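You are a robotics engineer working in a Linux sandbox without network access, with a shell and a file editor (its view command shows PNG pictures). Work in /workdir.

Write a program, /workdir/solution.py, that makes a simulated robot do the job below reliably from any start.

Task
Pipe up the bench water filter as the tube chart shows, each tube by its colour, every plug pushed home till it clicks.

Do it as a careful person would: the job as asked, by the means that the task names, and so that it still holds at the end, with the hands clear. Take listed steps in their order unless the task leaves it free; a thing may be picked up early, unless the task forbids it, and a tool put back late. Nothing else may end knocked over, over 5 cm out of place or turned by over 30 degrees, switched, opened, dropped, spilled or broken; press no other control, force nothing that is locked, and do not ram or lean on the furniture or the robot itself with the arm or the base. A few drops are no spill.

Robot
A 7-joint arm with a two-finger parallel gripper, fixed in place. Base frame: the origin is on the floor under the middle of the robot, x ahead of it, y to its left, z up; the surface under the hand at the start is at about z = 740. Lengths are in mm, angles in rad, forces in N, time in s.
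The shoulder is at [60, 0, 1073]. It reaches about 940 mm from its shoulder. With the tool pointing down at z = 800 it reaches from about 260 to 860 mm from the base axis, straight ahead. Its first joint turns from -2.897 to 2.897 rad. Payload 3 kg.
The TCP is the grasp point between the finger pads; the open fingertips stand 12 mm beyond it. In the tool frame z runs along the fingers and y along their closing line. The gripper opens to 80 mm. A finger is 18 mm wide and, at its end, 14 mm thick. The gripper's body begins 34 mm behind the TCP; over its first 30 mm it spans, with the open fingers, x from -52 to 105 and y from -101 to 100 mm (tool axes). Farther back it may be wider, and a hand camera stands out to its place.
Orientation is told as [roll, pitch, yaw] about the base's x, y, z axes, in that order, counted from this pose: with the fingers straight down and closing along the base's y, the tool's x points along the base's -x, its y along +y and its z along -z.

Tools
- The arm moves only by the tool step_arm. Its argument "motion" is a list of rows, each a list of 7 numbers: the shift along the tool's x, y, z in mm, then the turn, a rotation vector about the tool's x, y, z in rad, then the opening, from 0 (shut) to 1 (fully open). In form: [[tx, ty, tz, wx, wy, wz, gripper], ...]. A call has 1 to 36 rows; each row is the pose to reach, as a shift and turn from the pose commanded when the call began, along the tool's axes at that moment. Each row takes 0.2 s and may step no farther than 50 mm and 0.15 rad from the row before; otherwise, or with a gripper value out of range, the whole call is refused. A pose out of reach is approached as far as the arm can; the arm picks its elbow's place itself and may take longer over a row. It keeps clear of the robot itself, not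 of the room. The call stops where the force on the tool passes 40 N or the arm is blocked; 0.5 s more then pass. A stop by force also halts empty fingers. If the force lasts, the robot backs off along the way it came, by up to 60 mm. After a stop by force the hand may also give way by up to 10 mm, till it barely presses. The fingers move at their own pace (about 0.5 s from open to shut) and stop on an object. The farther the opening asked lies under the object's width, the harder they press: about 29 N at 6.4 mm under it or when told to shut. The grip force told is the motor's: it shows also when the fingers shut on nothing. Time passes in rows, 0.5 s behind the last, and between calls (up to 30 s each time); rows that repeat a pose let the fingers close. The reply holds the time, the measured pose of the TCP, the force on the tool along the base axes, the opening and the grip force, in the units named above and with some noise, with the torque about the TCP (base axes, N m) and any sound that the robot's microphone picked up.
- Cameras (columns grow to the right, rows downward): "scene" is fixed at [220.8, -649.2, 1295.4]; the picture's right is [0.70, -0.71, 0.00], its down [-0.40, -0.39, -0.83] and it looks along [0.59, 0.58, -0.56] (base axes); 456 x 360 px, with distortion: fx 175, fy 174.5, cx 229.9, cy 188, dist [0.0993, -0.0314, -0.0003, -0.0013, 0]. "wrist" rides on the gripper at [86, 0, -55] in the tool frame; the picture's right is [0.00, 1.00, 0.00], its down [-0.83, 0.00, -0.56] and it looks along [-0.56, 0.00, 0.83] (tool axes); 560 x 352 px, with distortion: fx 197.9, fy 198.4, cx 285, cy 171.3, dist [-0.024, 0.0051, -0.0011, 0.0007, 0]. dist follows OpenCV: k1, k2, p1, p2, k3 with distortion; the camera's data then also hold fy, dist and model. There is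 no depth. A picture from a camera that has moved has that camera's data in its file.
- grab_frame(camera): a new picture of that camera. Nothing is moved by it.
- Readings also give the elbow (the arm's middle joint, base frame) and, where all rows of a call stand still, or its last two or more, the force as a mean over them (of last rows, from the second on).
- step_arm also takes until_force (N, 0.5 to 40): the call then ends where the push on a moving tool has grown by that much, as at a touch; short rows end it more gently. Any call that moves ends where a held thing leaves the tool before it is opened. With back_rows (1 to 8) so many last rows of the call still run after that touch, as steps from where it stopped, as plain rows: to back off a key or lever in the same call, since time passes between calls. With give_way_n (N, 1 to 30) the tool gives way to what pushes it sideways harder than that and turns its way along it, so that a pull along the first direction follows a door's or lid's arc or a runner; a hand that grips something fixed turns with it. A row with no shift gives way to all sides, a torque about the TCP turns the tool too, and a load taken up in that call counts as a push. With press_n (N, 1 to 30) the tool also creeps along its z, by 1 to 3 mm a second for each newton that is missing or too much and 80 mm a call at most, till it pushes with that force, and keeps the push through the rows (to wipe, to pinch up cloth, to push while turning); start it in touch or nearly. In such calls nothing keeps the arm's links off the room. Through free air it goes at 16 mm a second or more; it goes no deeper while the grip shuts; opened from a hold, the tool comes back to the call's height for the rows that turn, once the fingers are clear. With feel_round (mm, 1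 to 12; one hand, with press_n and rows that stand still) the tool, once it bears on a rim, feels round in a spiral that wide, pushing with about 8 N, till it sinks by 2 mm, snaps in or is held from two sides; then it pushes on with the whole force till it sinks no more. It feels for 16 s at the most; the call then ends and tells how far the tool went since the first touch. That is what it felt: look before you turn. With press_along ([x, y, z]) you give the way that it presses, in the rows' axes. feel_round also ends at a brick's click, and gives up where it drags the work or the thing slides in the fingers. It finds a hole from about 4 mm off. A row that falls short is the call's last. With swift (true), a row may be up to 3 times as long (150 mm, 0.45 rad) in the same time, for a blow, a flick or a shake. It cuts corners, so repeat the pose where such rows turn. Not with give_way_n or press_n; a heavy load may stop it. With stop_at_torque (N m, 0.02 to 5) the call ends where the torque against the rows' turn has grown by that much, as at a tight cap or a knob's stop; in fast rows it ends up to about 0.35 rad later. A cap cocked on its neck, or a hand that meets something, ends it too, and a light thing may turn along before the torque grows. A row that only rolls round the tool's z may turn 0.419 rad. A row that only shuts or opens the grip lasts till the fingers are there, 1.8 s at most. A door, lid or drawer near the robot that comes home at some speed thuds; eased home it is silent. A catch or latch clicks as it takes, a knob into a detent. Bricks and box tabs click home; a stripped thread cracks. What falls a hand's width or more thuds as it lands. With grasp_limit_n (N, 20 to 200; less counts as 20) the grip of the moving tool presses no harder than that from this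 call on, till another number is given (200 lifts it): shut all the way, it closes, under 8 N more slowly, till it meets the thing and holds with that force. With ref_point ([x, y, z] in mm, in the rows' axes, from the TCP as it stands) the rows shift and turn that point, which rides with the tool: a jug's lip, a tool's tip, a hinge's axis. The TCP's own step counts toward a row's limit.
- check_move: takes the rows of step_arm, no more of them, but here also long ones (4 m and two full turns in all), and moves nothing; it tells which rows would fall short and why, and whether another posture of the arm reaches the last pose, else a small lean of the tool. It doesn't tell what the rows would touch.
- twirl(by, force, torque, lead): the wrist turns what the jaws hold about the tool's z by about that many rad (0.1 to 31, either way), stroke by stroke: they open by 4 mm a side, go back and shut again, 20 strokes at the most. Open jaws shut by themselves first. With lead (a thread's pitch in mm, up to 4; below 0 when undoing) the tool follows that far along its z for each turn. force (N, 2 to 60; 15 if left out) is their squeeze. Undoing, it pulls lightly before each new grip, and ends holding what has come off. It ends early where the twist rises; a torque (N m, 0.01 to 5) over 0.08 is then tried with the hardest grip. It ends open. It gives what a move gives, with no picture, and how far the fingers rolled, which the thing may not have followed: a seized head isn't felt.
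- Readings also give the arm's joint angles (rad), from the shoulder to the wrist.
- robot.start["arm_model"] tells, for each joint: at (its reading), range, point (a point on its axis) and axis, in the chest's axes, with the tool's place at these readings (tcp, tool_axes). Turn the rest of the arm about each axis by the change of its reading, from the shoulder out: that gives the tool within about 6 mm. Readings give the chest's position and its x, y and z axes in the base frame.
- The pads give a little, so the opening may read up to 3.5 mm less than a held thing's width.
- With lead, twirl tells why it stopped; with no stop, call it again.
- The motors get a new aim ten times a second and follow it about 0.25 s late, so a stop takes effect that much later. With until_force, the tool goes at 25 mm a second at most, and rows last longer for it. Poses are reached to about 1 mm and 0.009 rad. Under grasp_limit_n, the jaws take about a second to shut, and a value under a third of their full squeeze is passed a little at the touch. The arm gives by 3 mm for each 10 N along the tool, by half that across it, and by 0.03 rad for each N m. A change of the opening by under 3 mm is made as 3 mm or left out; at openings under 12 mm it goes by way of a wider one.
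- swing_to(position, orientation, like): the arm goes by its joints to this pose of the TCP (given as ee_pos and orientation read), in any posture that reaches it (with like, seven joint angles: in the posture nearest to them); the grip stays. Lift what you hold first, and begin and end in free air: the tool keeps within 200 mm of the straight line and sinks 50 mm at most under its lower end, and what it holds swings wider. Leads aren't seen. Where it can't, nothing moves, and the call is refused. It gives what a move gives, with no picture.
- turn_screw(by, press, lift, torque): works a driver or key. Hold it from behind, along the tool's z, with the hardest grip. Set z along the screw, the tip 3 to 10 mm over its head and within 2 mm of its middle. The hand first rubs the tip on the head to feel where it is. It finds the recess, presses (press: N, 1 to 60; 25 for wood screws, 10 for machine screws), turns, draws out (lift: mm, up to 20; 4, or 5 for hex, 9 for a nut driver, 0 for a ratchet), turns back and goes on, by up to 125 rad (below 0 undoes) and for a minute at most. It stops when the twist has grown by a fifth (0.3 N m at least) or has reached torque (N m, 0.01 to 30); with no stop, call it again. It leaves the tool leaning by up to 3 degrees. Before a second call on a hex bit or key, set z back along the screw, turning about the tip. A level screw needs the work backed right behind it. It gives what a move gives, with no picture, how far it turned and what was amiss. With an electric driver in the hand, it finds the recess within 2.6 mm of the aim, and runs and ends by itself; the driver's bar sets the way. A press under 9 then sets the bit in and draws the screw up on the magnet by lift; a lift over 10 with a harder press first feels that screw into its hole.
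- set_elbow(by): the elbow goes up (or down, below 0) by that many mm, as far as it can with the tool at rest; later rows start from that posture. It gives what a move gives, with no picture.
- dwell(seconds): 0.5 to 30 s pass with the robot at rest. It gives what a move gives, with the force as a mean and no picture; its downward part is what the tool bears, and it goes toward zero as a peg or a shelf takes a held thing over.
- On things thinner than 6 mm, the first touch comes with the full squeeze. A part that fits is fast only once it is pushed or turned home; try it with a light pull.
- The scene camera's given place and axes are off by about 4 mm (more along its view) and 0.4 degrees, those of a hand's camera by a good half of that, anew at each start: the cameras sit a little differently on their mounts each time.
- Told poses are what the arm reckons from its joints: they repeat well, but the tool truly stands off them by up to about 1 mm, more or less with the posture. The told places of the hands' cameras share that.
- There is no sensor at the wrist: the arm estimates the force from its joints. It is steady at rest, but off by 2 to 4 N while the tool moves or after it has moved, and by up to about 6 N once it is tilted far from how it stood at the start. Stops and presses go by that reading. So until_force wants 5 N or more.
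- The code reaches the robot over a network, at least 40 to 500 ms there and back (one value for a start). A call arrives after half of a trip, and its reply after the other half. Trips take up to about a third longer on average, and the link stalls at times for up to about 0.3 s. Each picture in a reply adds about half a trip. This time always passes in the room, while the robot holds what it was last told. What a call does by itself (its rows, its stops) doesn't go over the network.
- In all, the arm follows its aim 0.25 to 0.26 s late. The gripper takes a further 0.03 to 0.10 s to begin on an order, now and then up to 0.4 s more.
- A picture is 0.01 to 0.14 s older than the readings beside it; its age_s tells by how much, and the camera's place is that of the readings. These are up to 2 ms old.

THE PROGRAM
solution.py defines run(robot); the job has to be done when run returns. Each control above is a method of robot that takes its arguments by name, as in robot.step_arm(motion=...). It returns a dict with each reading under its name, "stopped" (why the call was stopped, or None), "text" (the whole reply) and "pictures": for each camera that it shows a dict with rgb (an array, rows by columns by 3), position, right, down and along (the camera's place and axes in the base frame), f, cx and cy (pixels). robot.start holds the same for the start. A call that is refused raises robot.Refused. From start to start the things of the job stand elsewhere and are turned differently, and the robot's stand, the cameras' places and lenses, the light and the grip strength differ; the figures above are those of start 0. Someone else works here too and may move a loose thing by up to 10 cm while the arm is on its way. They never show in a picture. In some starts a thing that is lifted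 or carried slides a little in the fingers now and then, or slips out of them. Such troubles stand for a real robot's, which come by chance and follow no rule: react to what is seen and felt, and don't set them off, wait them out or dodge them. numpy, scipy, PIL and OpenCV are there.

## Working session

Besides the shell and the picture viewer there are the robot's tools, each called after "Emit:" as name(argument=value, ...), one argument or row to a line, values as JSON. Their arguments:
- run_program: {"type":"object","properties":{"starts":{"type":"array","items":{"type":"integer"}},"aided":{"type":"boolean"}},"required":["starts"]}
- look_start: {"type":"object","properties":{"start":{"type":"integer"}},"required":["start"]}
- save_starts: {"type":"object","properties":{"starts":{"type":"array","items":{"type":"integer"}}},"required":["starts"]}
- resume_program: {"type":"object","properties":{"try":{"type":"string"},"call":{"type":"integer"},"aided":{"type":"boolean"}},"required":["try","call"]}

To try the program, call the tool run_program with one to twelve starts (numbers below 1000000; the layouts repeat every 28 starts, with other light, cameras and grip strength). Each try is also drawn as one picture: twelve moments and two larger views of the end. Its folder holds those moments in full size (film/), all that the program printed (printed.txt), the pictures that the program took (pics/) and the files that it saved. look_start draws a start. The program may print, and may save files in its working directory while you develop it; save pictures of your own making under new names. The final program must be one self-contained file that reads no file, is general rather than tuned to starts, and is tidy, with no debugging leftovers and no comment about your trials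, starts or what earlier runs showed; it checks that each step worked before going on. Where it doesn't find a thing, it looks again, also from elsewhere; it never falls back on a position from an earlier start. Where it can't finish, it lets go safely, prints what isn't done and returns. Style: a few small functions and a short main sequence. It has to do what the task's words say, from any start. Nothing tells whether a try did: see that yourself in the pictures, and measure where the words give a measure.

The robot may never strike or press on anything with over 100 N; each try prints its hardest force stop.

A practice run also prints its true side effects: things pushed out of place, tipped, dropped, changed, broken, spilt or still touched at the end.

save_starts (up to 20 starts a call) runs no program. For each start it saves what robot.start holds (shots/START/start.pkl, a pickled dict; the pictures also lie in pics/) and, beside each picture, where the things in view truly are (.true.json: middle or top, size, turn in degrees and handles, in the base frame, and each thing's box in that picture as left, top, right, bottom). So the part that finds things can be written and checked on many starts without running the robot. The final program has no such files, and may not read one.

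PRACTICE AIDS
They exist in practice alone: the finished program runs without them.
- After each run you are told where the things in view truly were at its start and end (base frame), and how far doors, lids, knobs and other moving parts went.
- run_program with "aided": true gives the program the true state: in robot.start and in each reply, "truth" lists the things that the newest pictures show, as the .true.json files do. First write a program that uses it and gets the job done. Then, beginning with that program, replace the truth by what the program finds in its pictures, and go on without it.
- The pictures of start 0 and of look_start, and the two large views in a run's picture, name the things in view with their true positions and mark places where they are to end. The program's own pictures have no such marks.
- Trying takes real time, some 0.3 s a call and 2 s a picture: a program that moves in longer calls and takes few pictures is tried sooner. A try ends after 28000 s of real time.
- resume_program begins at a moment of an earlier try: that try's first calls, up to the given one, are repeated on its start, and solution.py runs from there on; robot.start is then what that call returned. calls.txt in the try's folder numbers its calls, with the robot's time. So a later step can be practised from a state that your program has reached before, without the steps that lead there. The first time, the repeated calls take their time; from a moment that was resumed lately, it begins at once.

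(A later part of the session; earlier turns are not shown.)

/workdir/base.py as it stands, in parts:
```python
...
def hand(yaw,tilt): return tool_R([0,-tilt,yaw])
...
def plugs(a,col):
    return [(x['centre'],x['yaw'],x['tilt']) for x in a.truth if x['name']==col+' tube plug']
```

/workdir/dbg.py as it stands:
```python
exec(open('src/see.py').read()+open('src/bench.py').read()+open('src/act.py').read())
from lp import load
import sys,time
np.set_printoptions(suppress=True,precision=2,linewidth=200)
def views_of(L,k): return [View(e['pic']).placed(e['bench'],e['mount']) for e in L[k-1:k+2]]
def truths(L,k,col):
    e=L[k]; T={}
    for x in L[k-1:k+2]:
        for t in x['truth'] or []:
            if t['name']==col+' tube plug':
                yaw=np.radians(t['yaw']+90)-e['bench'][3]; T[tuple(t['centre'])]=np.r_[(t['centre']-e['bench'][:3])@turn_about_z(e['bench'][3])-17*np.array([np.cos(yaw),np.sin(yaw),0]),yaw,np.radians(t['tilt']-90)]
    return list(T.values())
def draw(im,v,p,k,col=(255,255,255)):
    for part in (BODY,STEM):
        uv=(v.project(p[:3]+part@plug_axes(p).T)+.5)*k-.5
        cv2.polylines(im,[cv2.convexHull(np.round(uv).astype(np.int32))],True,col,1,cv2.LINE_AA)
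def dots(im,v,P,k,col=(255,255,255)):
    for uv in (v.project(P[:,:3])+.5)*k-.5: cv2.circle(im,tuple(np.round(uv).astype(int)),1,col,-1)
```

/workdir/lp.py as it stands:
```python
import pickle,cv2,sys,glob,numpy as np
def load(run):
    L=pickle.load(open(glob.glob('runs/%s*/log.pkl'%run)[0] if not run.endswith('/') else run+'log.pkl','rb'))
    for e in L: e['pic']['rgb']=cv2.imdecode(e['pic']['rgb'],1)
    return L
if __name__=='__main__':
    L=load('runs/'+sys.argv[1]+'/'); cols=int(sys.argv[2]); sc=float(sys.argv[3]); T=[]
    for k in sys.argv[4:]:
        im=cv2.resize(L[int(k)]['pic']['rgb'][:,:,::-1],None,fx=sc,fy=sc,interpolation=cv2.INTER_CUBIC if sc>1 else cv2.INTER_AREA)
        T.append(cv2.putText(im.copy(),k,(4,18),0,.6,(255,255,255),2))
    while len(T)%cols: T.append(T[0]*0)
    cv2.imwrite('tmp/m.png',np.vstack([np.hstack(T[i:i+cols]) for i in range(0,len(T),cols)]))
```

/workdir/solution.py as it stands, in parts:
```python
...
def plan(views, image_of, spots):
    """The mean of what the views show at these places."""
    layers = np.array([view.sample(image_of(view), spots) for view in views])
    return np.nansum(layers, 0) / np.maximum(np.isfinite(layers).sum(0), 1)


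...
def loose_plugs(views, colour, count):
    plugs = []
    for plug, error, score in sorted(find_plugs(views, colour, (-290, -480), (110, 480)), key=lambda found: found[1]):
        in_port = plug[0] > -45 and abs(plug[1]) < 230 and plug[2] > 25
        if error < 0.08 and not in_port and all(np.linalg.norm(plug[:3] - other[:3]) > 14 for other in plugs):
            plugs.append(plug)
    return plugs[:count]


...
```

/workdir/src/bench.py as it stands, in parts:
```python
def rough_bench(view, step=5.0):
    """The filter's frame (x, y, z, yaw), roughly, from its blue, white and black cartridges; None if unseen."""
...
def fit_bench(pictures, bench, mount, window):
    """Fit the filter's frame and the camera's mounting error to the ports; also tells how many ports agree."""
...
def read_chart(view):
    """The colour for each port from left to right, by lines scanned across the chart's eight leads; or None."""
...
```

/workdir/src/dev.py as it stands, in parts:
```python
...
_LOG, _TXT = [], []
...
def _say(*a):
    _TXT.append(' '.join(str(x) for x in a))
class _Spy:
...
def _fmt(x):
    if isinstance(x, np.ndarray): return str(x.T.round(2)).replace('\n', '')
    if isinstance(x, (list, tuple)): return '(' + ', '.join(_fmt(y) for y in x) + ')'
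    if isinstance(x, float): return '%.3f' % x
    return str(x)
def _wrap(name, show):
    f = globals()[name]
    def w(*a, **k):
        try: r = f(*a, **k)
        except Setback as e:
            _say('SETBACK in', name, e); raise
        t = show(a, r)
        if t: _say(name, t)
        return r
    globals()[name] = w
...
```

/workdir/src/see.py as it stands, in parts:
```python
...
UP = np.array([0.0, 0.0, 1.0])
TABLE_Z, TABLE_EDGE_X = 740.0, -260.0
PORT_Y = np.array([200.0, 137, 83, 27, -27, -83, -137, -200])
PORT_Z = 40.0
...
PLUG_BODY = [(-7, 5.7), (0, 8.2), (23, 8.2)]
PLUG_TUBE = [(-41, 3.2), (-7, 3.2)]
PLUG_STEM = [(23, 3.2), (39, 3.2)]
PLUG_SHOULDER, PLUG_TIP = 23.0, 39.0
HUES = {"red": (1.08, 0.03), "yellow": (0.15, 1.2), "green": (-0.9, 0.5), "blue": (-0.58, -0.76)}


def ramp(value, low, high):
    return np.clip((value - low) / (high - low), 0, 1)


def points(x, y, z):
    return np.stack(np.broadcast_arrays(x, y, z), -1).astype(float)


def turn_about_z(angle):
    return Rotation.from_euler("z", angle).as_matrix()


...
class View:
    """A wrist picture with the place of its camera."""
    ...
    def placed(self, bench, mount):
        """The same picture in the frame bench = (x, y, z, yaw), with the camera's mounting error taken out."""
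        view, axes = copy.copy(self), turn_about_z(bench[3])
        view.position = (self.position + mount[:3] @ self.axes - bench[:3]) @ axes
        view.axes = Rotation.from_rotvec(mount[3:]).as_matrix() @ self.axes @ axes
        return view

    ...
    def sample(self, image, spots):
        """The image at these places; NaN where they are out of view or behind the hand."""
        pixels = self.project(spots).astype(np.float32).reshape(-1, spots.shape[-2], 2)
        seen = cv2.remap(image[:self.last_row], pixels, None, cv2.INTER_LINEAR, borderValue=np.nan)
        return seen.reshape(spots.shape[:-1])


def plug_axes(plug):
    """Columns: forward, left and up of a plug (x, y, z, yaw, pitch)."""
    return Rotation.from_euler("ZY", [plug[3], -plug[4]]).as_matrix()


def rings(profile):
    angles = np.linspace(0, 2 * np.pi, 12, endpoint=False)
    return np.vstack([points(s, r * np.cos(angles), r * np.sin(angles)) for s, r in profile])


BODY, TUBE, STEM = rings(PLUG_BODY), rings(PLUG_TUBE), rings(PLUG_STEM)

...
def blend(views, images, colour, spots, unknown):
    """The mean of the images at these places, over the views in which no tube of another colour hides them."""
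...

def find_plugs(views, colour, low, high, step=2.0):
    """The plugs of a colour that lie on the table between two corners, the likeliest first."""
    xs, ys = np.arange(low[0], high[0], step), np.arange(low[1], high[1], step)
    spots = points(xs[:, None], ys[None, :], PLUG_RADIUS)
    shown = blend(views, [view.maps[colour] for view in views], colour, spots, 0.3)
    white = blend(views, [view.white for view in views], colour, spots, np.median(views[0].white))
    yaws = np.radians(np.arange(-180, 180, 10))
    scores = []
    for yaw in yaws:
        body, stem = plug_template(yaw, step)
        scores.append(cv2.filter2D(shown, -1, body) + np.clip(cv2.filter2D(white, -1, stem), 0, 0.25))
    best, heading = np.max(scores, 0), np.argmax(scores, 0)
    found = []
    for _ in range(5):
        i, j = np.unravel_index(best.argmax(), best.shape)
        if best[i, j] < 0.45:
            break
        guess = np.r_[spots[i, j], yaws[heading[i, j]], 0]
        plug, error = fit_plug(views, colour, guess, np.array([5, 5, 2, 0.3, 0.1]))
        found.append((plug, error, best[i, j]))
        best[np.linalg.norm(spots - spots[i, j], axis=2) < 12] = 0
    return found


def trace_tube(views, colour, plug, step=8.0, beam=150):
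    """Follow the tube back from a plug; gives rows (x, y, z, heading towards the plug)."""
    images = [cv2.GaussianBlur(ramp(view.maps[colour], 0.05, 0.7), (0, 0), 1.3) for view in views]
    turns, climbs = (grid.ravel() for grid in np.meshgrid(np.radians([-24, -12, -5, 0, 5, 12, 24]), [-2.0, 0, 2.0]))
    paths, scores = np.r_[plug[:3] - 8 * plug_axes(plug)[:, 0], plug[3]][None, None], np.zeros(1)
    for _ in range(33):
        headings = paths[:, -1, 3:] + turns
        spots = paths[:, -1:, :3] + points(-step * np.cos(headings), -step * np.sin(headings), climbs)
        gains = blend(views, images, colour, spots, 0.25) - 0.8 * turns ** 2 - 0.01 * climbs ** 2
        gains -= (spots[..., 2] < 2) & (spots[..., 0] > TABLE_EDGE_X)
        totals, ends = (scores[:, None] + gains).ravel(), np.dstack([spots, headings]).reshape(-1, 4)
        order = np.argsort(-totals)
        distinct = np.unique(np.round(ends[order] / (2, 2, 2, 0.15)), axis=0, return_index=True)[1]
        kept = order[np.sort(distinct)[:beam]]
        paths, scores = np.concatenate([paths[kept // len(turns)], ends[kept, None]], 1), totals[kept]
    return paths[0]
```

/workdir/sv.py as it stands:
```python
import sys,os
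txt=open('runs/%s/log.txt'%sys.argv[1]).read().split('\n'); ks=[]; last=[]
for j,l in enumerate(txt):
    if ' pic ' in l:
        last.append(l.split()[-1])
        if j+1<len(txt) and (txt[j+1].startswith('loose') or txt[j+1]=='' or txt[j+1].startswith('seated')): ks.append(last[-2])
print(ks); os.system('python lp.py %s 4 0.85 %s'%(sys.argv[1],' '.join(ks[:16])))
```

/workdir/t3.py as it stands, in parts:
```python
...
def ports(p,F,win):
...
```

View /workdir/tmp/m.png

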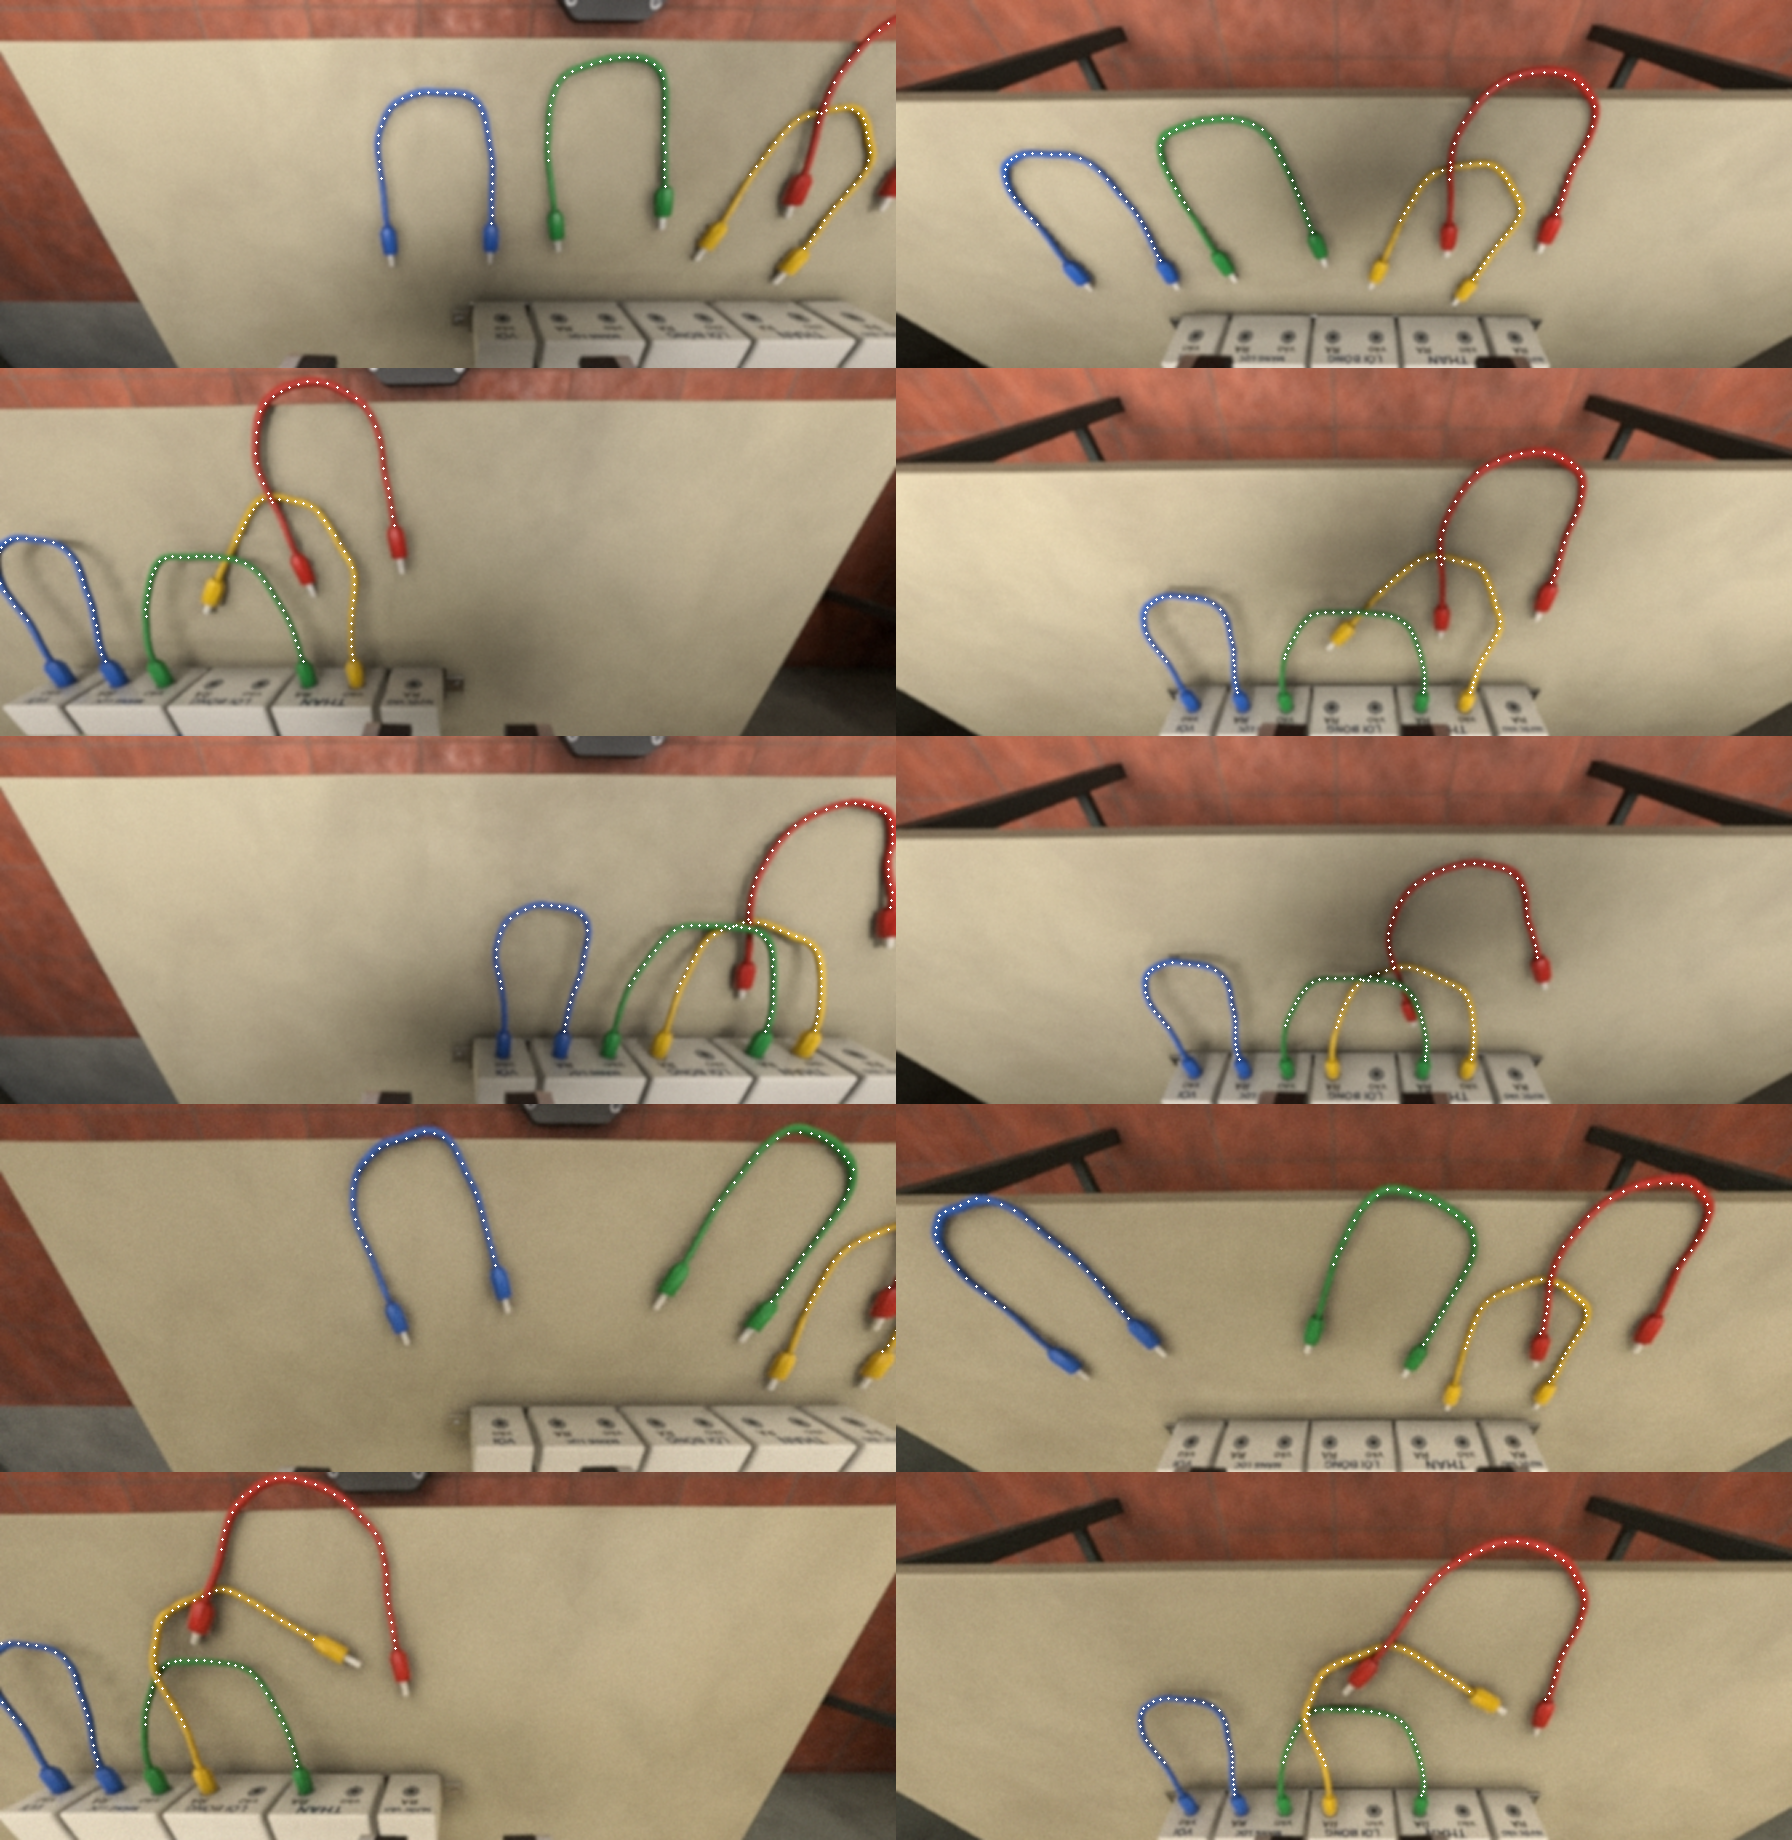

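```bash
cd /workdir && cp -r src tmp/src_old && python - <<'E'
s=open('src/see.py').read()
s=s.replace("for _ in range(33):","for _ in range(TUBE_STEPS):")
s=s.replace("PLUG_SHOULDER, PLUG_TIP = 23.0, 39.0\n","PLUG_SHOULDER, PLUG_TIP = 23.0, 39.0\nTUBE_STEPS, TUBE_SPAN = 38, 110.0\n")
s=s.replace('''def turn_about_z(angle):''','''def wrapped(angle, period=2 * np.pi):
    return (angle + period / 2) % period - period / 2


def turn_about_z(angle):''')
s=s.replace("PLUG_STEM = [(23, 3.2), (39, 3.2)]\n","").replace("BODY, TUBE, STEM = rings(PLUG_BODY), rings(PLUG_TUBE), rings(PLUG_STEM)","BODY, TUBE = rings(PLUG_BODY), rings(PLUG_TUBE)")
s=s.replace('''def find_plugs(views, colour, low, high, step=2.0):
    """The plugs of a colour that lie on the table between two corners, the likeliest first."""
    xs, ys = np.arange(low[0], high[0], step), np.arange(low[1], high[1], step)
''','''def find_plugs(views, colour, step=2.0):
    """(pose, is it sure) for what looks like a plug of this colour on the table, the likeliest first."""
    xs, ys = np.arange(TABLE_EDGE_X - 30, 110, step), np.arange(-520, 520, step)
''')
s=s.replace('''        found.append((plug, error, best[i, j]))
''','''        in_port = plug[0] > -45 and abs(plug[1]) < 230 and plug[2] > 25
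        if not in_port and all(np.linalg.norm(plug[:3] - other[:3]) > 14 for other, sure in found if sure):
            found.append((plug, error < 0.08 and best[i, j] > 0.65))
''')
s=s.replace("for _ in range(5):\n        i, j","for _ in range(4):\n        i, j")
s=s.replace('''def trace_tube(''','''def home_pose(port):
    return np.array([-PLUG_SHOULDER, PORT_Y[port], PORT_Z, 0, 0])


def still_home(views, colour, port):
    """Whether the port shows its plug, with the shoulder on the filter's face."""
    shown = blend(views, [view.maps[colour] for view in views], colour, points(np.arange(-22, -8), PORT_Y[port], PORT_Z), 1)
    plug, error = fit_plug(views, colour, home_pose(port), np.array([5, 1, 1, 0.03, 0.03]))
    return shown.mean() > 0.4 and (plug[0] > -PLUG_SHOULDER - 5 or error > 0.08)


def trace_tube(''')
open('src/see.py','w').write(s)
E
cat > src/plan.py <<'E'


FINGERS_DOWN = np.diag([-1.0, 1.0, -1.0])
GRIP_OFFSET = np.array([7.0, 0.0, 7.0])
TILT = 0.26
CLEAR_X = -185.0
LANDING = np.array([-125.0, 155.0])


class Setback(Exception):
    """A step did not work out; the bench has to be looked at anew."""


def hand_axes(yaw, tilt):
    """The tool's axes with the fingers down, leaning forward by tilt."""
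    return Rotation.from_euler("xyz", [0, -tilt, yaw]).as_matrix() @ FINGERS_DOWN


def block(xs, ys, zs):
    return np.stack(np.meshgrid(xs, ys, zs), -1).reshape(-1, 3)


HAND = np.vstack([block([-9, 9], np.arange(-30, 31, 10), [12]), block([-9, 9], np.arange(-45, 46, 10), [-15]),
                  block([-20, 0, 20], np.arange(-100, 101, 10), [-34, -50, -65]),
                  block([-52, -36], [-15, 0, 15], [-45, -65]), block([60, 80, 105], [-30, -10, 10, 30], [-40, -65])])


def clearance(position, axes, filled):
    """The gap between the hand and the filter, the chart and the plugs in their ports."""
    boxes = [((0, -230, -50), (200, 230, 81)), ((215, -300, -50), (500, 300, 290))]
    boxes += [((-31, PORT_Y[k] - 8, -50), (0, PORT_Y[k] + 8, PORT_Z + 8)) for k in filled]
    low, high = np.array(boxes).transpose(1, 0, 2)
    spots = (position + HAND @ axes.T)[:, None]
    return np.maximum(low - spots, spots - high).max(2).min()


def clutter(views, colour, spots):
    """How surely something lies at each spot: a tube of one other colour shows there in all views."""
    shown = np.array([[view.sample(view.maps[name], spots) for name in HUES] for view in views])
    anything = np.nan_to_num(shown.max(1), nan=1.0).min(0)
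    other = np.nan_to_num(shown[:, [name != colour for name in HUES]], nan=0.5).mean(0).max(0)
    return ramp(anything, 0.3, 0.7) * ramp(other, 0.5, 0.7)


def plan_grasp(views, colour, plug, filled):
    """The grasp (cost, position, axes, opening) that disturbs the least; None where the hand has no room."""
    level = turn_about_z(plug[3])
    position = plug[:3] + plug_axes(plug) @ GRIP_OFFSET
    position[2] = max(position[2] - 1, 15)
    tilts = [tilt for tilt in (TILT + np.clip(plug[4], -0.08, 0.08), 0.31, 0.36)
             if clearance(position, hand_axes(plug[3], tilt), filled) > 3]
    if not tilts or abs(plug[3]) > 2 or plug[4] > 0.22:
        return None
    xs, ys, zs = np.arange(-10, 34, 2.0), np.arange(-40, 41, 2.0), np.arange(-13, 36, 2.0)
    spots = position + points(xs[:, None, None], ys[None, :, None], zs[None, None, :]) @ level.T
    taken = clutter(views, colour, spots)
    above = taken[:, abs(ys) < 6][..., zs > 0].max((1, 2)).mean()
    beside = taken[xs < 13].max(2).mean(0)
    options = []
    for opening, aside in (32, 0), (26, 0), (32, 4), (32, -4), (26, 2), (26, -2):
        under = beside[(abs(ys - aside) > opening / 2 - 1) & (abs(ys - aside) < opening / 2 + 16)].sum()
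        between = beside[abs(ys - aside) <= opening / 2 - 1].sum()
        cost = 0.3 * under + 0.6 * between + 4 * above + 0.02 * (32 - opening) + 0.03 * abs(aside)
        options.append((cost, position + aside * level[:, 1], hand_axes(plug[3], tilts[0]), opening))
    return cheapest(options)


def cheapest(options):
    return min(options, key=lambda option: option[0])


def count_near(spot, spots, reach):
    return sum(np.linalg.norm(spot[:2] - other[:2]) < reach for other in spots)


class Tube:
    """What the views show of one tube: its loose plugs, the left one first, and its course from a loose end on."""

    def __init__(self, views, colour, ports, filled):
        self.colour, self.ports = colour, ports
        self.free = [port for port in ports if port not in filled]
        found = find_plugs(views, colour) if self.free else []
        self.plugs = [plug for plug, sure in found if sure][:len(self.free)]
        left = turn_about_z(np.angle(sum(np.exp(1j * plug[3]) for plug in self.plugs)))[:, 1]
        self.plugs.sort(key=lambda plug: -plug[:3] @ left)
        starts = self.plugs + [home_pose(port) for port in ports if port in filled] + [plug for plug, _ in found]
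        self.path = trace_tube(views, colour, starts[0]) if starts else None
        if not self.plugs and len(self.free) < 2:
            self.path = self.path[::-1] + (0, 0, 0, np.pi)

    def distance(self, spot):
        """From a spot on the table to the tube or one of its plugs."""
        ends = [self.path[k, :2] + reach * turn_about_z(self.path[k, 3])[:2, 0]
                for k, sign in ((0, 1), (-1, -1)) for reach in sign * np.array([12, 24, 36])]
        return np.linalg.norm(np.vstack([self.path[:, :2], ends]) - spot[:2], axis=1).min()

    def encloses(self, spot):
        """Whether the tube is piped up and its loop lies round or over a spot."""
        loop = np.vstack([[0, self.path[0, 1]], self.path[:, :2], [0, self.path[-1, 1]]]).astype(np.float32)
        return not self.free and cv2.pointPolygonTest(loop, (float(spot[0]), float(spot[1])), True) > -10

    def spans(self, y):
        return PORT_Y[self.ports[1]] - 25 < y < PORT_Y[self.ports[0]] + 25

    def side(self, port):
        """1 where the tube's other port is to the left of this one, else -1."""
        return 1 if port == self.ports[1] else -1

    def landing(self, port):
        """Where the tube's spring lays its other plug, once the first is in this port."""
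        return np.array([LANDING[0], PORT_Y[port] + self.side(port) * LANDING[1]])


class Planner:
    """Keeps the state of the job and decides, from the latest views, what to do next."""

    def __init__(self, chart):
        self.chart, self.filled = chart, set()
        self.misses, self.rests = [], []
        self.views, self.tubes = [], []

    def update(self, views):
        self.views = views
        self.filled = {port for port in self.filled if still_home(views, self.chart[port], port)}
        tubes = [Tube(views, colour, [k for k in range(8) if self.chart[k] == colour], self.filled) for colour in HUES]
        self.tubes = [tube for tube in tubes if tube.path is not None]

    def crowding(self, tube, spot):
        """From 0 for a spot that is far from all other tubes to 1 for one that touches them."""
        return ramp(min([other.distance(spot) for other in self.tubes if other is not tube] + [50]), 45, 15)

    def buried(self, plug):
        return any(tube.encloses(plug[:3] + PLUG_SHOULDER * turn_about_z(plug[3])[:, 0]) for tube in self.tubes)

    def covered(self, tube):
        """Whether a tube that is still loose lies across this one."""
        spots = np.linspace(tube.path[:-1, :3], tube.path[1:, :3], 4)
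        return any(np.nan_to_num([view.sample(view.maps[other.colour], spots) for view in self.views]).mean(0).max() > 0.2
                   for other in self.tubes if other.free and other is not tube)

    def hems_in(self, tube):
        """Whether this tube's loop would leave another no free place for its second plug."""
        loops = [other for other in self.tubes if other is tube or not other.free]
        return any(all(any(loop.spans(other.landing(port)[1]) for loop in loops) for port in other.ports)
                   for other in self.tubes if other not in loops)

    def joints(self, tube):
        """(cost, plug, port) for each plug of the tube that can be taken to its port as things lie."""
        first = len(tube.free) == 2
        if len(tube.plugs) < len(tube.free) or (first and any(self.buried(plug) for plug in tube.plugs)):
            return
        for plug, port in zip(tube.plugs, tube.free):
            grasp = plan_grasp(self.views, tube.colour, plug, self.filled)
            cost = grasp[0] + count_near(plug, self.misses, 10) if grasp else np.inf
            landing = tube.landing(port)
            in_loop = any(loop.spans(landing[1]) for loop in self.tubes if not loop.free)
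            if cost < 2:
                yield cost + first * (2.5 * in_loop + 0.7 * self.crowding(tube, landing)), plug, port

    def choose(self):
        """(tube, plug, port): a begun tube first, else the freest. Plug and port are None if it has to be drawn clear."""
        options = []
        for tube in self.tubes:
            if tube.free:
                drawn = sum(colour == tube.colour for colour, _ in self.rests)
                cost, plug, port = cheapest([*self.joints(tube), (3.5 + 2 * drawn, None, None)])
                cost += 4 * self.covered(tube) + 5 * self.hems_in(tube) if len(tube.free) == 2 else -4
                options.append((cost + 0.1 * tube.ports[0], tube, plug, port))
        if not options:
            raise Setback("no loose tube is in sight")
        return cheapest(options)[1:]

    def resting_place(self, tube, y, side):
        """A free pose (x, y, z, yaw) near y for a loose plug whose partner is on this side, where the tube won't spring back."""
        if len(tube.free) == 2:
            places = [(0.008 * abs(aside), np.array([x, y + aside, 0, 0]), side * TUBE_SPAN)
                      for x in (CLEAR_X, CLEAR_X + 40) for aside in range(-160, 161, 20) if abs(y + aside) < 400]
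        else:
            side = -tube.side(tube.free[0])
            bend = np.array([-130, sum(PORT_Y[tube.ports]) - PORT_Y[tube.free[0]] + 20 * side, 0])
            places = [(abs(yaw - 0.9) + 0.015 * abs(span - 90), np.r_[bend + turn_about_z(side * yaw) @ (107, side * span, 0), side * yaw], 0)
                      for yaw in (0.6, 0.75, 0.9, 1.05, 1.2) for span in (60, 75, 90, 105, 120)]
        used = [place for colour, place in self.rests if colour == tube.colour]
        options = [(cost + count_near(place, used, 25) + sum(self.crowding(tube, end) + 2 * self.buried(end)
                                                             for end in (place, place + (0, span, 0, 0))), place)
                   for cost, place, span in places]
        place = cheapest(options)[1]
        self.rests.append((tube.colour, place))
        return place

    def plan_drag(self, tube):
        """The hand's poses at the start and the end of a pull that lays the tube's loose plugs free."""
        path, whole = tube.path, len(tube.free) == 2
        ahead = path[0] + path[-1] - 2 * path[TUBE_STEPS // 2]
        rest = self.resting_place(tube, path[0, 1], -np.sign(path[-1, 3] - path[0, 3]))
        turn = np.clip(wrapped(rest[3] - (np.arctan2(ahead[1], ahead[0]) if whole else path[0, 3])), -1, 1)
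        shown = blend(self.views, [view.maps[tube.colour] for view in self.views], tube.colour, path[:, :3], 0)
        options = []
        for k, (x, y, z, heading) in enumerate(path[2:-2], 2):
            position, yaw = np.array([x, y, max(z + 4, 13.5)]), wrapped(heading + turn / 2, np.pi) - turn / 2
            cost = 0.1 * abs(k - (TUBE_STEPS // 2 if whole else 3)) + 2 * self.crowding(tube, position)
            cost += 3 * (x < TABLE_EDGE_X + 10) + 2 * count_near(position, self.misses, 10)
            options += [(cost + tilt, position, hand_axes(yaw, tilt)) for tilt in (0, 0.25)
                        if shown[k] > 0.5 and clearance(position, hand_axes(yaw, tilt), self.filled) > 5]
        if not options:
            raise Setback(f"the {tube.colour} tube cannot be taken")
        _, position, axes = cheapest(options)
        goal = np.r_[rest[:2], 0] + turn_about_z(turn) @ (position - (*path[0, :2], 0))
        return (position, axes), (goal, turn_about_z(turn) @ axes)
E
cat > src/act.py <<'E'


TRAVEL_Z, CARRY_Z, CARRY_X, RUN_UP_X = 115.0, 70.0, -62.0, -140.0
SAG, NOSE_DOWN = 0.037, 0.023
ROUNDS = 36


class Arm:
    """The robot, moved and read in the filter's frame: x into its face, y to the left, z up from the table."""

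    def __init__(self, robot):
        self.robot, self.reply = robot, robot.start
        self.bench, self.mount = np.zeros(4), np.zeros(6)
        self.opening, self.clicks = 80.0, 0
        self.aim = self.pose()

    def pose(self):
        back = turn_about_z(-self.bench[3])
        axes = Rotation.from_euler("xyz", self.reply["orientation"]).as_matrix() @ FINGERS_DOWN
        return back @ (self.reply["ee_pos"] - self.bench[:3]), back @ axes

    def adopt(self, bench):
        turn = turn_about_z(self.bench[3] - bench[3])
        shift = turn_about_z(-bench[3]) @ (self.bench[:3] - bench[:3])
        self.bench, self.aim = bench, (turn @ self.aim[0] + shift, turn @ self.aim[1])

    def move(self, position=None, axes=None, opening=None, step=40, hold=0, **guards):
        """Go straight to a pose; tells whether the hand got there."""
        start, start_axes = self.aim
        position = start if position is None else np.array(position, float)
        axes = start_axes if axes is None else axes
        self.opening = self.opening if opening is None else opening
        way = np.r_[(position - start) @ start_axes, Rotation.from_matrix(start_axes.T @ axes).as_rotvec()]
        count = int(np.clip(np.ceil(max(np.linalg.norm(way[:3]) / step, np.linalg.norm(way[3:]) / 0.12)), 1, 36 - hold))
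        rows = [[*(way * min(k / count, 1)).tolist(), self.opening / 80] for k in range(1, count + hold + 1)]
        self.reply = self.robot.step_arm(motion=rows, **guards)
        self.clicks += "snap" in str(self.reply.get("heard"))
        miss = np.inf if self.reply["stopped"] else np.linalg.norm(self.pose()[0] - position)
        self.aim = (position, axes) if miss < 1.6 and "press_n" not in guards else self.pose()
        return miss < 5

    def slide(self, x, **options):
        """Move along the ports' axis to this x."""
        return self.move([x, *self.aim[0][1:]], **options)

    def lift(self, z, **options):
        return self.move([*self.aim[0][:2], z], **options)

    def travel(self, position, axes, opening=None):
        """Go to a pose with the empty hand, keeping above the filter on the way."""
        if self.aim[0][2] < TRAVEL_Z - 5:
            self.lift(TRAVEL_Z, step=25)
        return self.move([*position[:2], max(position[2], TRAVEL_Z)], axes, opening, hold=1)

    def picture(self):
        return View(self.robot.grab_frame(camera="wrist")["pictures"]["wrist"])

    def look(self):
        return self.picture().placed(self.bench, self.mount)

    def picture_from(self, x, y, z, yaw, tilt):
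        self.travel((x, y, z), hand_axes(yaw, tilt))
        return self.picture()


def locate_filter(arm):
    """Find the filter from high up, then measure it by its ports; the arm works in its frame from there on."""
    ahead = np.clip(np.arctan2(arm.aim[0][1], arm.aim[0][0]), 0, 0.7)
    for bearing in ahead + np.array([0, 0.5, -0.5, 1.0, -1.0, 0.2]):
        arm.adopt(np.array([0, 0, TABLE_Z, bearing]))
        bench = rough_bench(arm.picture_from(350, 0, 400, 0, 0.3))
        if bench is None:
            continue
        arm.adopt(bench)
        pictures = [arm.picture_from(-230, 0, 190, 0, 0.45)]
        bench, mount, seen = fit_bench(pictures, bench, np.zeros(6), 20)
        if seen < 6:
            continue
        arm.adopt(bench)
        for pose in (-170, 170, 150, -0.7, 0.42), (-110, 90, 150, 0, 0.32), (-110, -90, 150, 0, 0.32), (-170, -170, 150, 0.7, 0.42):
            pictures.append(arm.picture_from(*pose))
        bench, arm.mount, seen = fit_bench(pictures, bench, mount, 6)
        if seen >= 16:
            return arm.adopt(bench)
    raise Setback("the filter was not found")


def learn_chart(arm):
    for pose in (-40, 0, 330, 0, 0.4), (0, 60, 330, 0, 0.45), (0, -60, 330, 0, 0.45), (-120, 0, 300, 0, 0.55):
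        chart = read_chart(arm.picture_from(*pose))
        if chart:
            return chart
    raise Setback("the chart could not be read")


def survey(arm, aside):
    """Three views of the table in front of the filter, from the nearer side to the other."""
    side = 1 if arm.aim[0][1] > 0 else -1
    poses = (-130, aside + 250 * side, 260, 0, -0.1), (-230, aside, 220, 0, 0.2), (-130, aside - 250 * side, 260, 0, -0.1)
    return [arm.picture_from(*pose).placed(arm.bench, arm.mount) for pose in poses]


def held_plug(arm, offset):
    """The pose of a plug that sits at offset (its place in the tool's axes, its pitch against the tool)."""
    position, axes = arm.pose()
    return np.r_[position + axes @ offset[:3], np.arctan2(-axes[0, 1], axes[1, 1]), offset[3] + np.arcsin(-axes[2, 0])]


def offset_in_hand(arm, plug):
    position, axes = arm.pose()
    return np.r_[(plug[:3] - position) @ axes, plug[4] - np.arcsin(-axes[2, 0])] * (1, 0, 1, 1)


def close_on(arm, position, axes, opening, widths):
    """Come down on a thing gently, shut the fingers and check by their gap that they hold it."""
    arm.move(position + 35 * UP, axes, opening, step=15)
    arm.move(position, step=5, until_force=6)
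    if np.linalg.norm(arm.pose()[0] - position) > 6:
        raise Setback("something lies under the fingers")
    arm.move(opening=0, hold=3)
    if not widths[0] < arm.reply["width"] < widths[1]:
        raise Setback("the fingers did not get a clean hold")


def pick(arm, planner, colour, plug):
    """Take the plug by its body, after a closer look, and tell how it sits in the hand."""
    _, position, axes, opening = plan_grasp(planner.views, colour, plug, planner.filled)
    if not (arm.travel(position, axes, opening) and arm.move(position + 50 * UP, step=20, hold=1)):
        raise Setback("the plug is out of reach")
    view = arm.look()
    closer, error = fit_plug([view], colour, plug, np.array([5, 5, 0.2, 0.2, 0.002]))
    if error > 0.12 or np.linalg.norm(closer[:3] - plug[:3]) > 8:
        raise Setback("the plug is not where it was seen")
    grasp = plan_grasp(planner.views + [view], colour, closer, planner.filled)
    if grasp is None:
        raise Setback("there is no room for the hand")
    close_on(arm, *grasp[1:], widths=(12, 19))
    return offset_in_hand(arm, closer)


def carry(arm, tube, port):
    """Lift the plug over the other tubes to its port. A first plug takes a run-up that draws the second one into the open."""
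    (x, y, _), level = arm.aim[0], hand_axes(0, TILT)
    route = [(x, y, None)] + [(CARRY_X, y, None)] * int(x > CARRY_X)
    if len(tube.free) == 2:
        route += [(RUN_UP_X, PORT_Y[port] + 50 * tube.side(port), level), (RUN_UP_X + 10, PORT_Y[port], level)]
    for x, y, axes in route + [(CARRY_X, PORT_Y[port], level)]:
        if not arm.move((x, y, CARRY_Z), axes, step=20, **({"until_force": 10} if len(tube.free) == 1 else {})):
            raise Setback("the plug slipped out or its tube is caught")


def seen_in_hand(arm, colour, offset):
    """Measure how the plug sits in the fingers now; its tube's weight has tipped it a little."""
    view, plug = arm.look(), held_plug(arm, offset)
    view.last_row, view.maps[colour] = 320, ramp(view.maps[colour], 0.03, 0.33)
    for _ in range(2):
        plug, error = fit_plug([view], colour, plug, np.array([0.2, 0.2, 4, 0.05, 0.15]))
    seen = offset_in_hand(arm, plug)
    if error > 0.2 or not -0.23 < seen[3] - offset[3] < 0.09 or not 12 < arm.reply["width"] < 19:
        raise Setback("the plug has slid in the fingers")
    return np.r_[seen[:3], max(seen[3], offset[3]) + SAG]


def push_from_behind(arm, port):
    """Leave the plug in its port and push on its back, where the fingers cannot slide past."""
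    arm.move(opening=26, hold=2)
    arm.move((-53, PORT_Y[port], PORT_Z + 2), hand_axes(0, 0.1), step=10)
    arm.move(opening=8, hold=3)
    arm.slide(-28, step=1, until_force=33)


def push_home(arm, offset, port):
    """Line the held plug up with the port, feel it in and push till it clicks."""
    tilt = np.clip(-offset[3] - NOSE_DOWN, 0.1, 0.45)
    axes, pitch, clicks = hand_axes(0, tilt), offset[3] + tilt, arm.clicks
    mouth = (0, PORT_Y[port], PORT_Z) - axes @ offset[:3] - PLUG_TIP * np.array([np.cos(pitch), 0, np.sin(pitch)])
    arm.move(mouth - (8, 0, 0), axes, step=10, until_force=8)
    arm.slide(mouth[0] + 9, step=2, until_force=8)
    if arm.pose()[0][0] < mouth[0] + 4:
        arm.move(hold=3, press_n=10, feel_round=5, press_along=axes[0].tolist())
    if arm.clicks == clicks and arm.pose()[0][0] > mouth[0] + 3:
        arm.slide(mouth[0] + 22, step=1, until_force=25)
    if arm.clicks == clicks and arm.pose()[0][0] > mouth[0] + 8:
        push_from_behind(arm, port)
    if arm.clicks == clicks:
        raise Setback("the plug did not click")


def let_go(arm):
    arm.move(opening=30, hold=2)
    arm.lift(TRAVEL_Z, step=20)


def put_down(arm, place):
    """Lay the plug in the fingers on the table."""
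    arm.slide(min(arm.aim[0][0], CARRY_X), step=10, until_force=15)
    arm.lift(CARRY_Z, step=15, until_force=10)
    arm.move([*place[:2], CARRY_Z], hand_axes(place[3], TILT), step=15, until_force=10)
    arm.lift(17, step=5, until_force=6)


def connect(arm, planner, tube, plug, port):
    """Bring a plug home in its port. If that fails it is laid down in the open, to be taken anew."""
    planner.misses.append(plug)
    offset = pick(arm, planner, tube.colour, plug)
    planner.misses.pop()
    try:
        carry(arm, tube, port)
        push_home(arm, seen_in_hand(arm, tube.colour, offset), port)
    except Setback:
        if arm.opening == 0 and arm.reply["width"] > 3:
            put_down(arm, planner.resting_place(tube, PORT_Y[port], tube.side(port)))
        raise
    planner.filled.add(port)


def draw_clear(arm, planner, tube):
    """Take the tube itself and pull it along the table till its loose plugs lie in the open."""
    (position, axes), (goal, goal_axes) = planner.plan_drag(tube)
    planner.misses.append(position)
    arm.travel(position, axes, 26)
    close_on(arm, position, axes, 26, widths=(2, 9))
    rise = max(32 - position[2], 0) * UP
    pulled = arm.move(position + rise - (15, 0, 0), step=10, until_force=10) and arm.move(goal + rise, goal_axes, step=10, until_force=10)
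    arm.lift(position[2], step=5, until_force=6)
    if not pulled:
        raise Setback("the tube slipped out or is caught")


def pipe_up(arm, planner):
    """Look, do the next step and look again, till all plugs are seen to be home."""
    setbacks = 0
    for _ in range(ROUNDS):
        planner.update(survey(arm, (0, 50, -50)[setbacks % 3]))
        if len(planner.filled) == len(PORT_Y):
            return
        try:
            tube, plug, port = planner.choose()
            if plug is None:
                draw_clear(arm, planner, tube)
            else:
                connect(arm, planner, tube, plug, port)
            setbacks = 0
        except Setback as setback:
            print("Looking again:", setback)
            setbacks += 1
        if arm.aim[0][2] < TRAVEL_Z - 5:
            let_go(arm)


def run(robot):
    arm = Arm(robot)
    try:
        locate_filter(arm)
        planner = Planner(learn_chart(arm))
    except Setback as setback:
        print("Nothing is piped up:", setback)
        return
    pipe_up(arm, planner)
    missing = [f"{colour} (port {port + 1} from the left)" for port, colour in enumerate(planner.chart) if port not in planner.filled]
    print("Not home: " + ", ".join(missing) if missing else "All eight plugs have clicked home.")
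E
cat > build.sh <<'E'
cd /workdir; cat src/see.py src/bench.py src/plan.py src/act.py ${1-src/dev.py} > solution.py; python -m pyflakes solution.py 2>/dev/null; python -c "import solution"
E
python - <<'E'
s=open('src/dev.py').read()
i=s.index('def _wrap(')
s=s[:i]+'''def _wrap(name, show, owner=None):
    f = getattr(owner, name) if owner else globals()[name]
    def w(*a, **k):
        try: r = f(*a, **k)
        except Setback as e:
            _say('SETBACK in', name, e); raise
        t = show(a, r)
        if t: _say(name, t)
        return r
    if owner: setattr(owner, name, w)
    else: globals()[name] = w
def _true_held(arm, colour):
    T = [t for t in _LOG[-1]['truth'] or [] if t['name'] == colour + ' tube plug']
    if not T: return ''
    out = []
    for t in T:
        yaw = np.radians(t['yaw'] + 90) - arm.bench[3]; pitch = np.radians(t['tilt'] - 90)
        p = np.r_[0, 0, 0, yaw, pitch]; p[:3] = (t['centre'] - arm.bench[:3]) @ turn_about_z(arm.bench[3]) - 17 * plug_axes(p)[:, 0]; out.append(p)
    return ' true ' + _fmt(min(out, key=lambda p: np.linalg.norm(p[:3] - arm.pose()[0])))
def _show_update(a, r):
    p = a[0]
    return 'filled %s pic %d ' % (sorted(p.filled), len(_LOG) - 2) + ' | '.join('%s%s %s' % (t.colour[0], '(cov)' if p.covered(t) else '', ' '.join('(%.0f,%.0f,%.0f,%.1f%s)' % (*q[:4], ' B' * p.buried(q)) for q in t.plugs)) for t in p.tubes if t.free)
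for _n, _s in dict(pick=lambda a, r: _fmt(r), seen_in_hand=lambda a, r: _fmt(held_plug(a[0], r)) + _true_held(a[0], a[1]),
        push_home=lambda a, r: 'ok', push_from_behind=lambda a, r: 'done', carry=lambda a, r: '', draw_clear=lambda a, r: 'ok', learn_chart=lambda a, r: ''.join(c[0] for c in r), fit_bench=lambda a, r: _fmt(r),
        plan_grasp=lambda a, r: '' if r and r[0] < 0.3 else '   %s %s ' % (a[1], a[2][:2].round()) + (_fmt((float(r[0]), r[1], r[3])) if r else 'None'),
        fit_plug=lambda a, r: ('   ' + _fmt(r)) if len(a[0]) == 1 else '').items():
    if _n in globals(): _wrap(_n, _s)
for _n, _s in dict(update=_show_update, choose=lambda a, r: r[0].colour + _fmt(r[1:]), resting_place=lambda a, r: _fmt(r), plan_drag=lambda a, r: _fmt((r[0][0], r[1][0]))).items():
    _wrap(_n, _s, Planner)
_run = run
def run(robot):
    try: _run(_Spy(robot))
    finally:
        open('log.txt', 'w').write('\\n'.join(_TXT) + '\\n'); _pk.dump(_LOG, open('log.pkl', 'wb'))
'''
open('src/dev.py','w').write(s)
d=open('dbg.py').read().replace("open('src/act.py').read())","open('src/plan.py').read()+open('src/act.py').read())\nSTEM=rings([(23,3.2),(39,3.2)])")
open('dbg.py','w').write(d)
open('sv.py','w').write('''import sys,os,re
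ks=re.findall(r'update filled .* pic (\\d+)',open('runs/%s/log.txt'%sys.argv[1]).read())
a=int(sys.argv[2]) if len(sys.argv)>2 else 0; b=int(sys.argv[3]) if len(sys.argv)>3 else a+16
print(ks); os.system('python lp.py %s 4 0.85 %s'%(sys.argv[1],' '.join(ks[a:b])))
''')
s=open('lp.py').read().replace("['rgb'][:,:,::-1]","['rgb'][:(230 if sc==0.85 else 352),:,::-1]")
open('lp.py','w').write(s)
E
sh build.sh; cat > t15.py <<'E'
exec(open('dbg.py').read())
L=load('runs/012_start2/')
for k,f in ((10,[]),(16,[2]),(28,[2,5]),(40,[2,5,6]),(52,[2,5,6,7]),(58,[2,5,6,7,1]),(64,[2,5,6,7,1,4])):
    P=Planner([n for c in 'rygrygbb' for n in HUES if n[0]==c]); P.filled=set(f); t0=time.time()
    P.update(views_of(L,k)); t1=time.time(); t,plug,port=P.choose()
    print(k,P.filled,[(t.colour[0],len(t.plugs),P.covered(t),P.hems_in(t),[P.buried(q) for q in t.plugs]) for t in P.tubes if t.free],t.colour,plug,port,round(t1-t0,1),round(time.time()-t1,1))
    a,b=P.plan_drag(t); print('    drag',t.path[0],a[0],b[0],P.rests,round(time.time()-t1,1))
E
python t15.py
```

```text
10 set() [('r', 2, False, False, [False, False]), ('y', 2, True, False, [False, False]), ('g', 2, False, False, [False, False]), ('b', 2, False, False, [False, False])] green [-131.23  -41.36    7.53    0.23    0.01] 2 2.7 0.1
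    drag [-139.01  -43.22    7.47    0.23] [-244.17 -121.36   13.5 ] [-303.64  -98.78   13.5 ] [('green', array([-185.  ,  -43.22,    0.  ,    0.  ]))] 0.1
16 {2} [('r', 2, True, False, [False, False]), ('y', 2, True, False, [False, False]), ('g', 1, False, False, [False]), ('b', 2, False, False, [False, False])] green [-130.6   -69.22    8.2    -0.93   -0.  ] 5 2.7 0.1
    drag [-135.39  -62.81    8.21   -0.93] [-149.78  -43.6    13.5 ] [-148.91  -57.96   13.5 ] [('green', array([-133.99,  -76.76,    0.  ,   -0.9 ]))] 0.1
28 {2, 5} [('r', 2, False, True, [False, False]), ('y', 2, True, False, [False, True]), ('b', 2, False, False, [False, False])] blue [ -90.89 -214.68    7.04    0.02    0.01] 6 2.0 0.1
    drag [ -98.88 -214.88    6.95    0.02] [-218.26 -268.35   13.5 ] [-303.3  -270.71   13.5 ] [('blue', array([-185.  , -214.88,    0.  ,    0.  ]))] 0.1
40 {2, 5, 6} [('r', 2, False, True, [False, False]), ('y', 2, True, False, [False, True]), ('b', 1, False, False, [False])] blue [ -88.37 -276.5     8.08   -0.58   -0.04] 7 2.1 0.0
    drag [ -95.08 -272.15    8.37   -0.58] [-115.56 -259.69   13.5 ] [-149.43 -278.42   13.5 ] [('blue', array([-133.99, -296.76,    0.  ,   -0.9 ]))] 0.1
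52 {2, 5, 6, 7} [('r', 2, False, True, [False, False]), ('y', 2, True, False, [False, True])] red [-144.6    93.06    9.63    0.16   -0.07] 3 1.7 0.0
    drag [-161.84  191.94    8.79    0.08] [-249.15  184.97   13.5 ] [-232.58  211.57   13.5 ] [('red', array([-145.  ,  211.94,    0.  ,    0.  ]))] 0.1
58 {1, 2, 5, 6, 7} [('r', 2, False, True, [False, False]), ('y', 1, True, False, [True])] yellow [-105.44   -5.18    7.56   -0.62    0.02] 4 1.8 0.0
    drag [-111.94   -0.51    7.39   -0.62] [-168.24   44.25   13.5 ] [-211.88   47.45   13.5 ] [('yellow', array([-189.09,  -20.78,    0.  ,   -1.2 ]))] 0.1
64 {1, 2, 4, 5, 6, 7} [('r', 2, False, False, [False, True])] red None None 1.2 0.0
    drag [-156.    176.58    9.06    0.56] [-235.56   69.49   13.5 ] [-301.26  111.14   13.5 ] [('red', array([-185.  ,  176.58,    0.  ,    0.  ]))] 0.0
```

```bash
cd /workdir && sed -i 's/cost + 0.1 \* tube.ports\[0\]/cost + 0.5 * tube.ports[0]/' src/plan.py && sh build.sh && wc -l solution.py && grep -n "0.5 \* tube.ports" solution.py
```

```text
841 solution.py
467:                options.append((cost + 0.5 * tube.ports[0], tube, plug, port))
```

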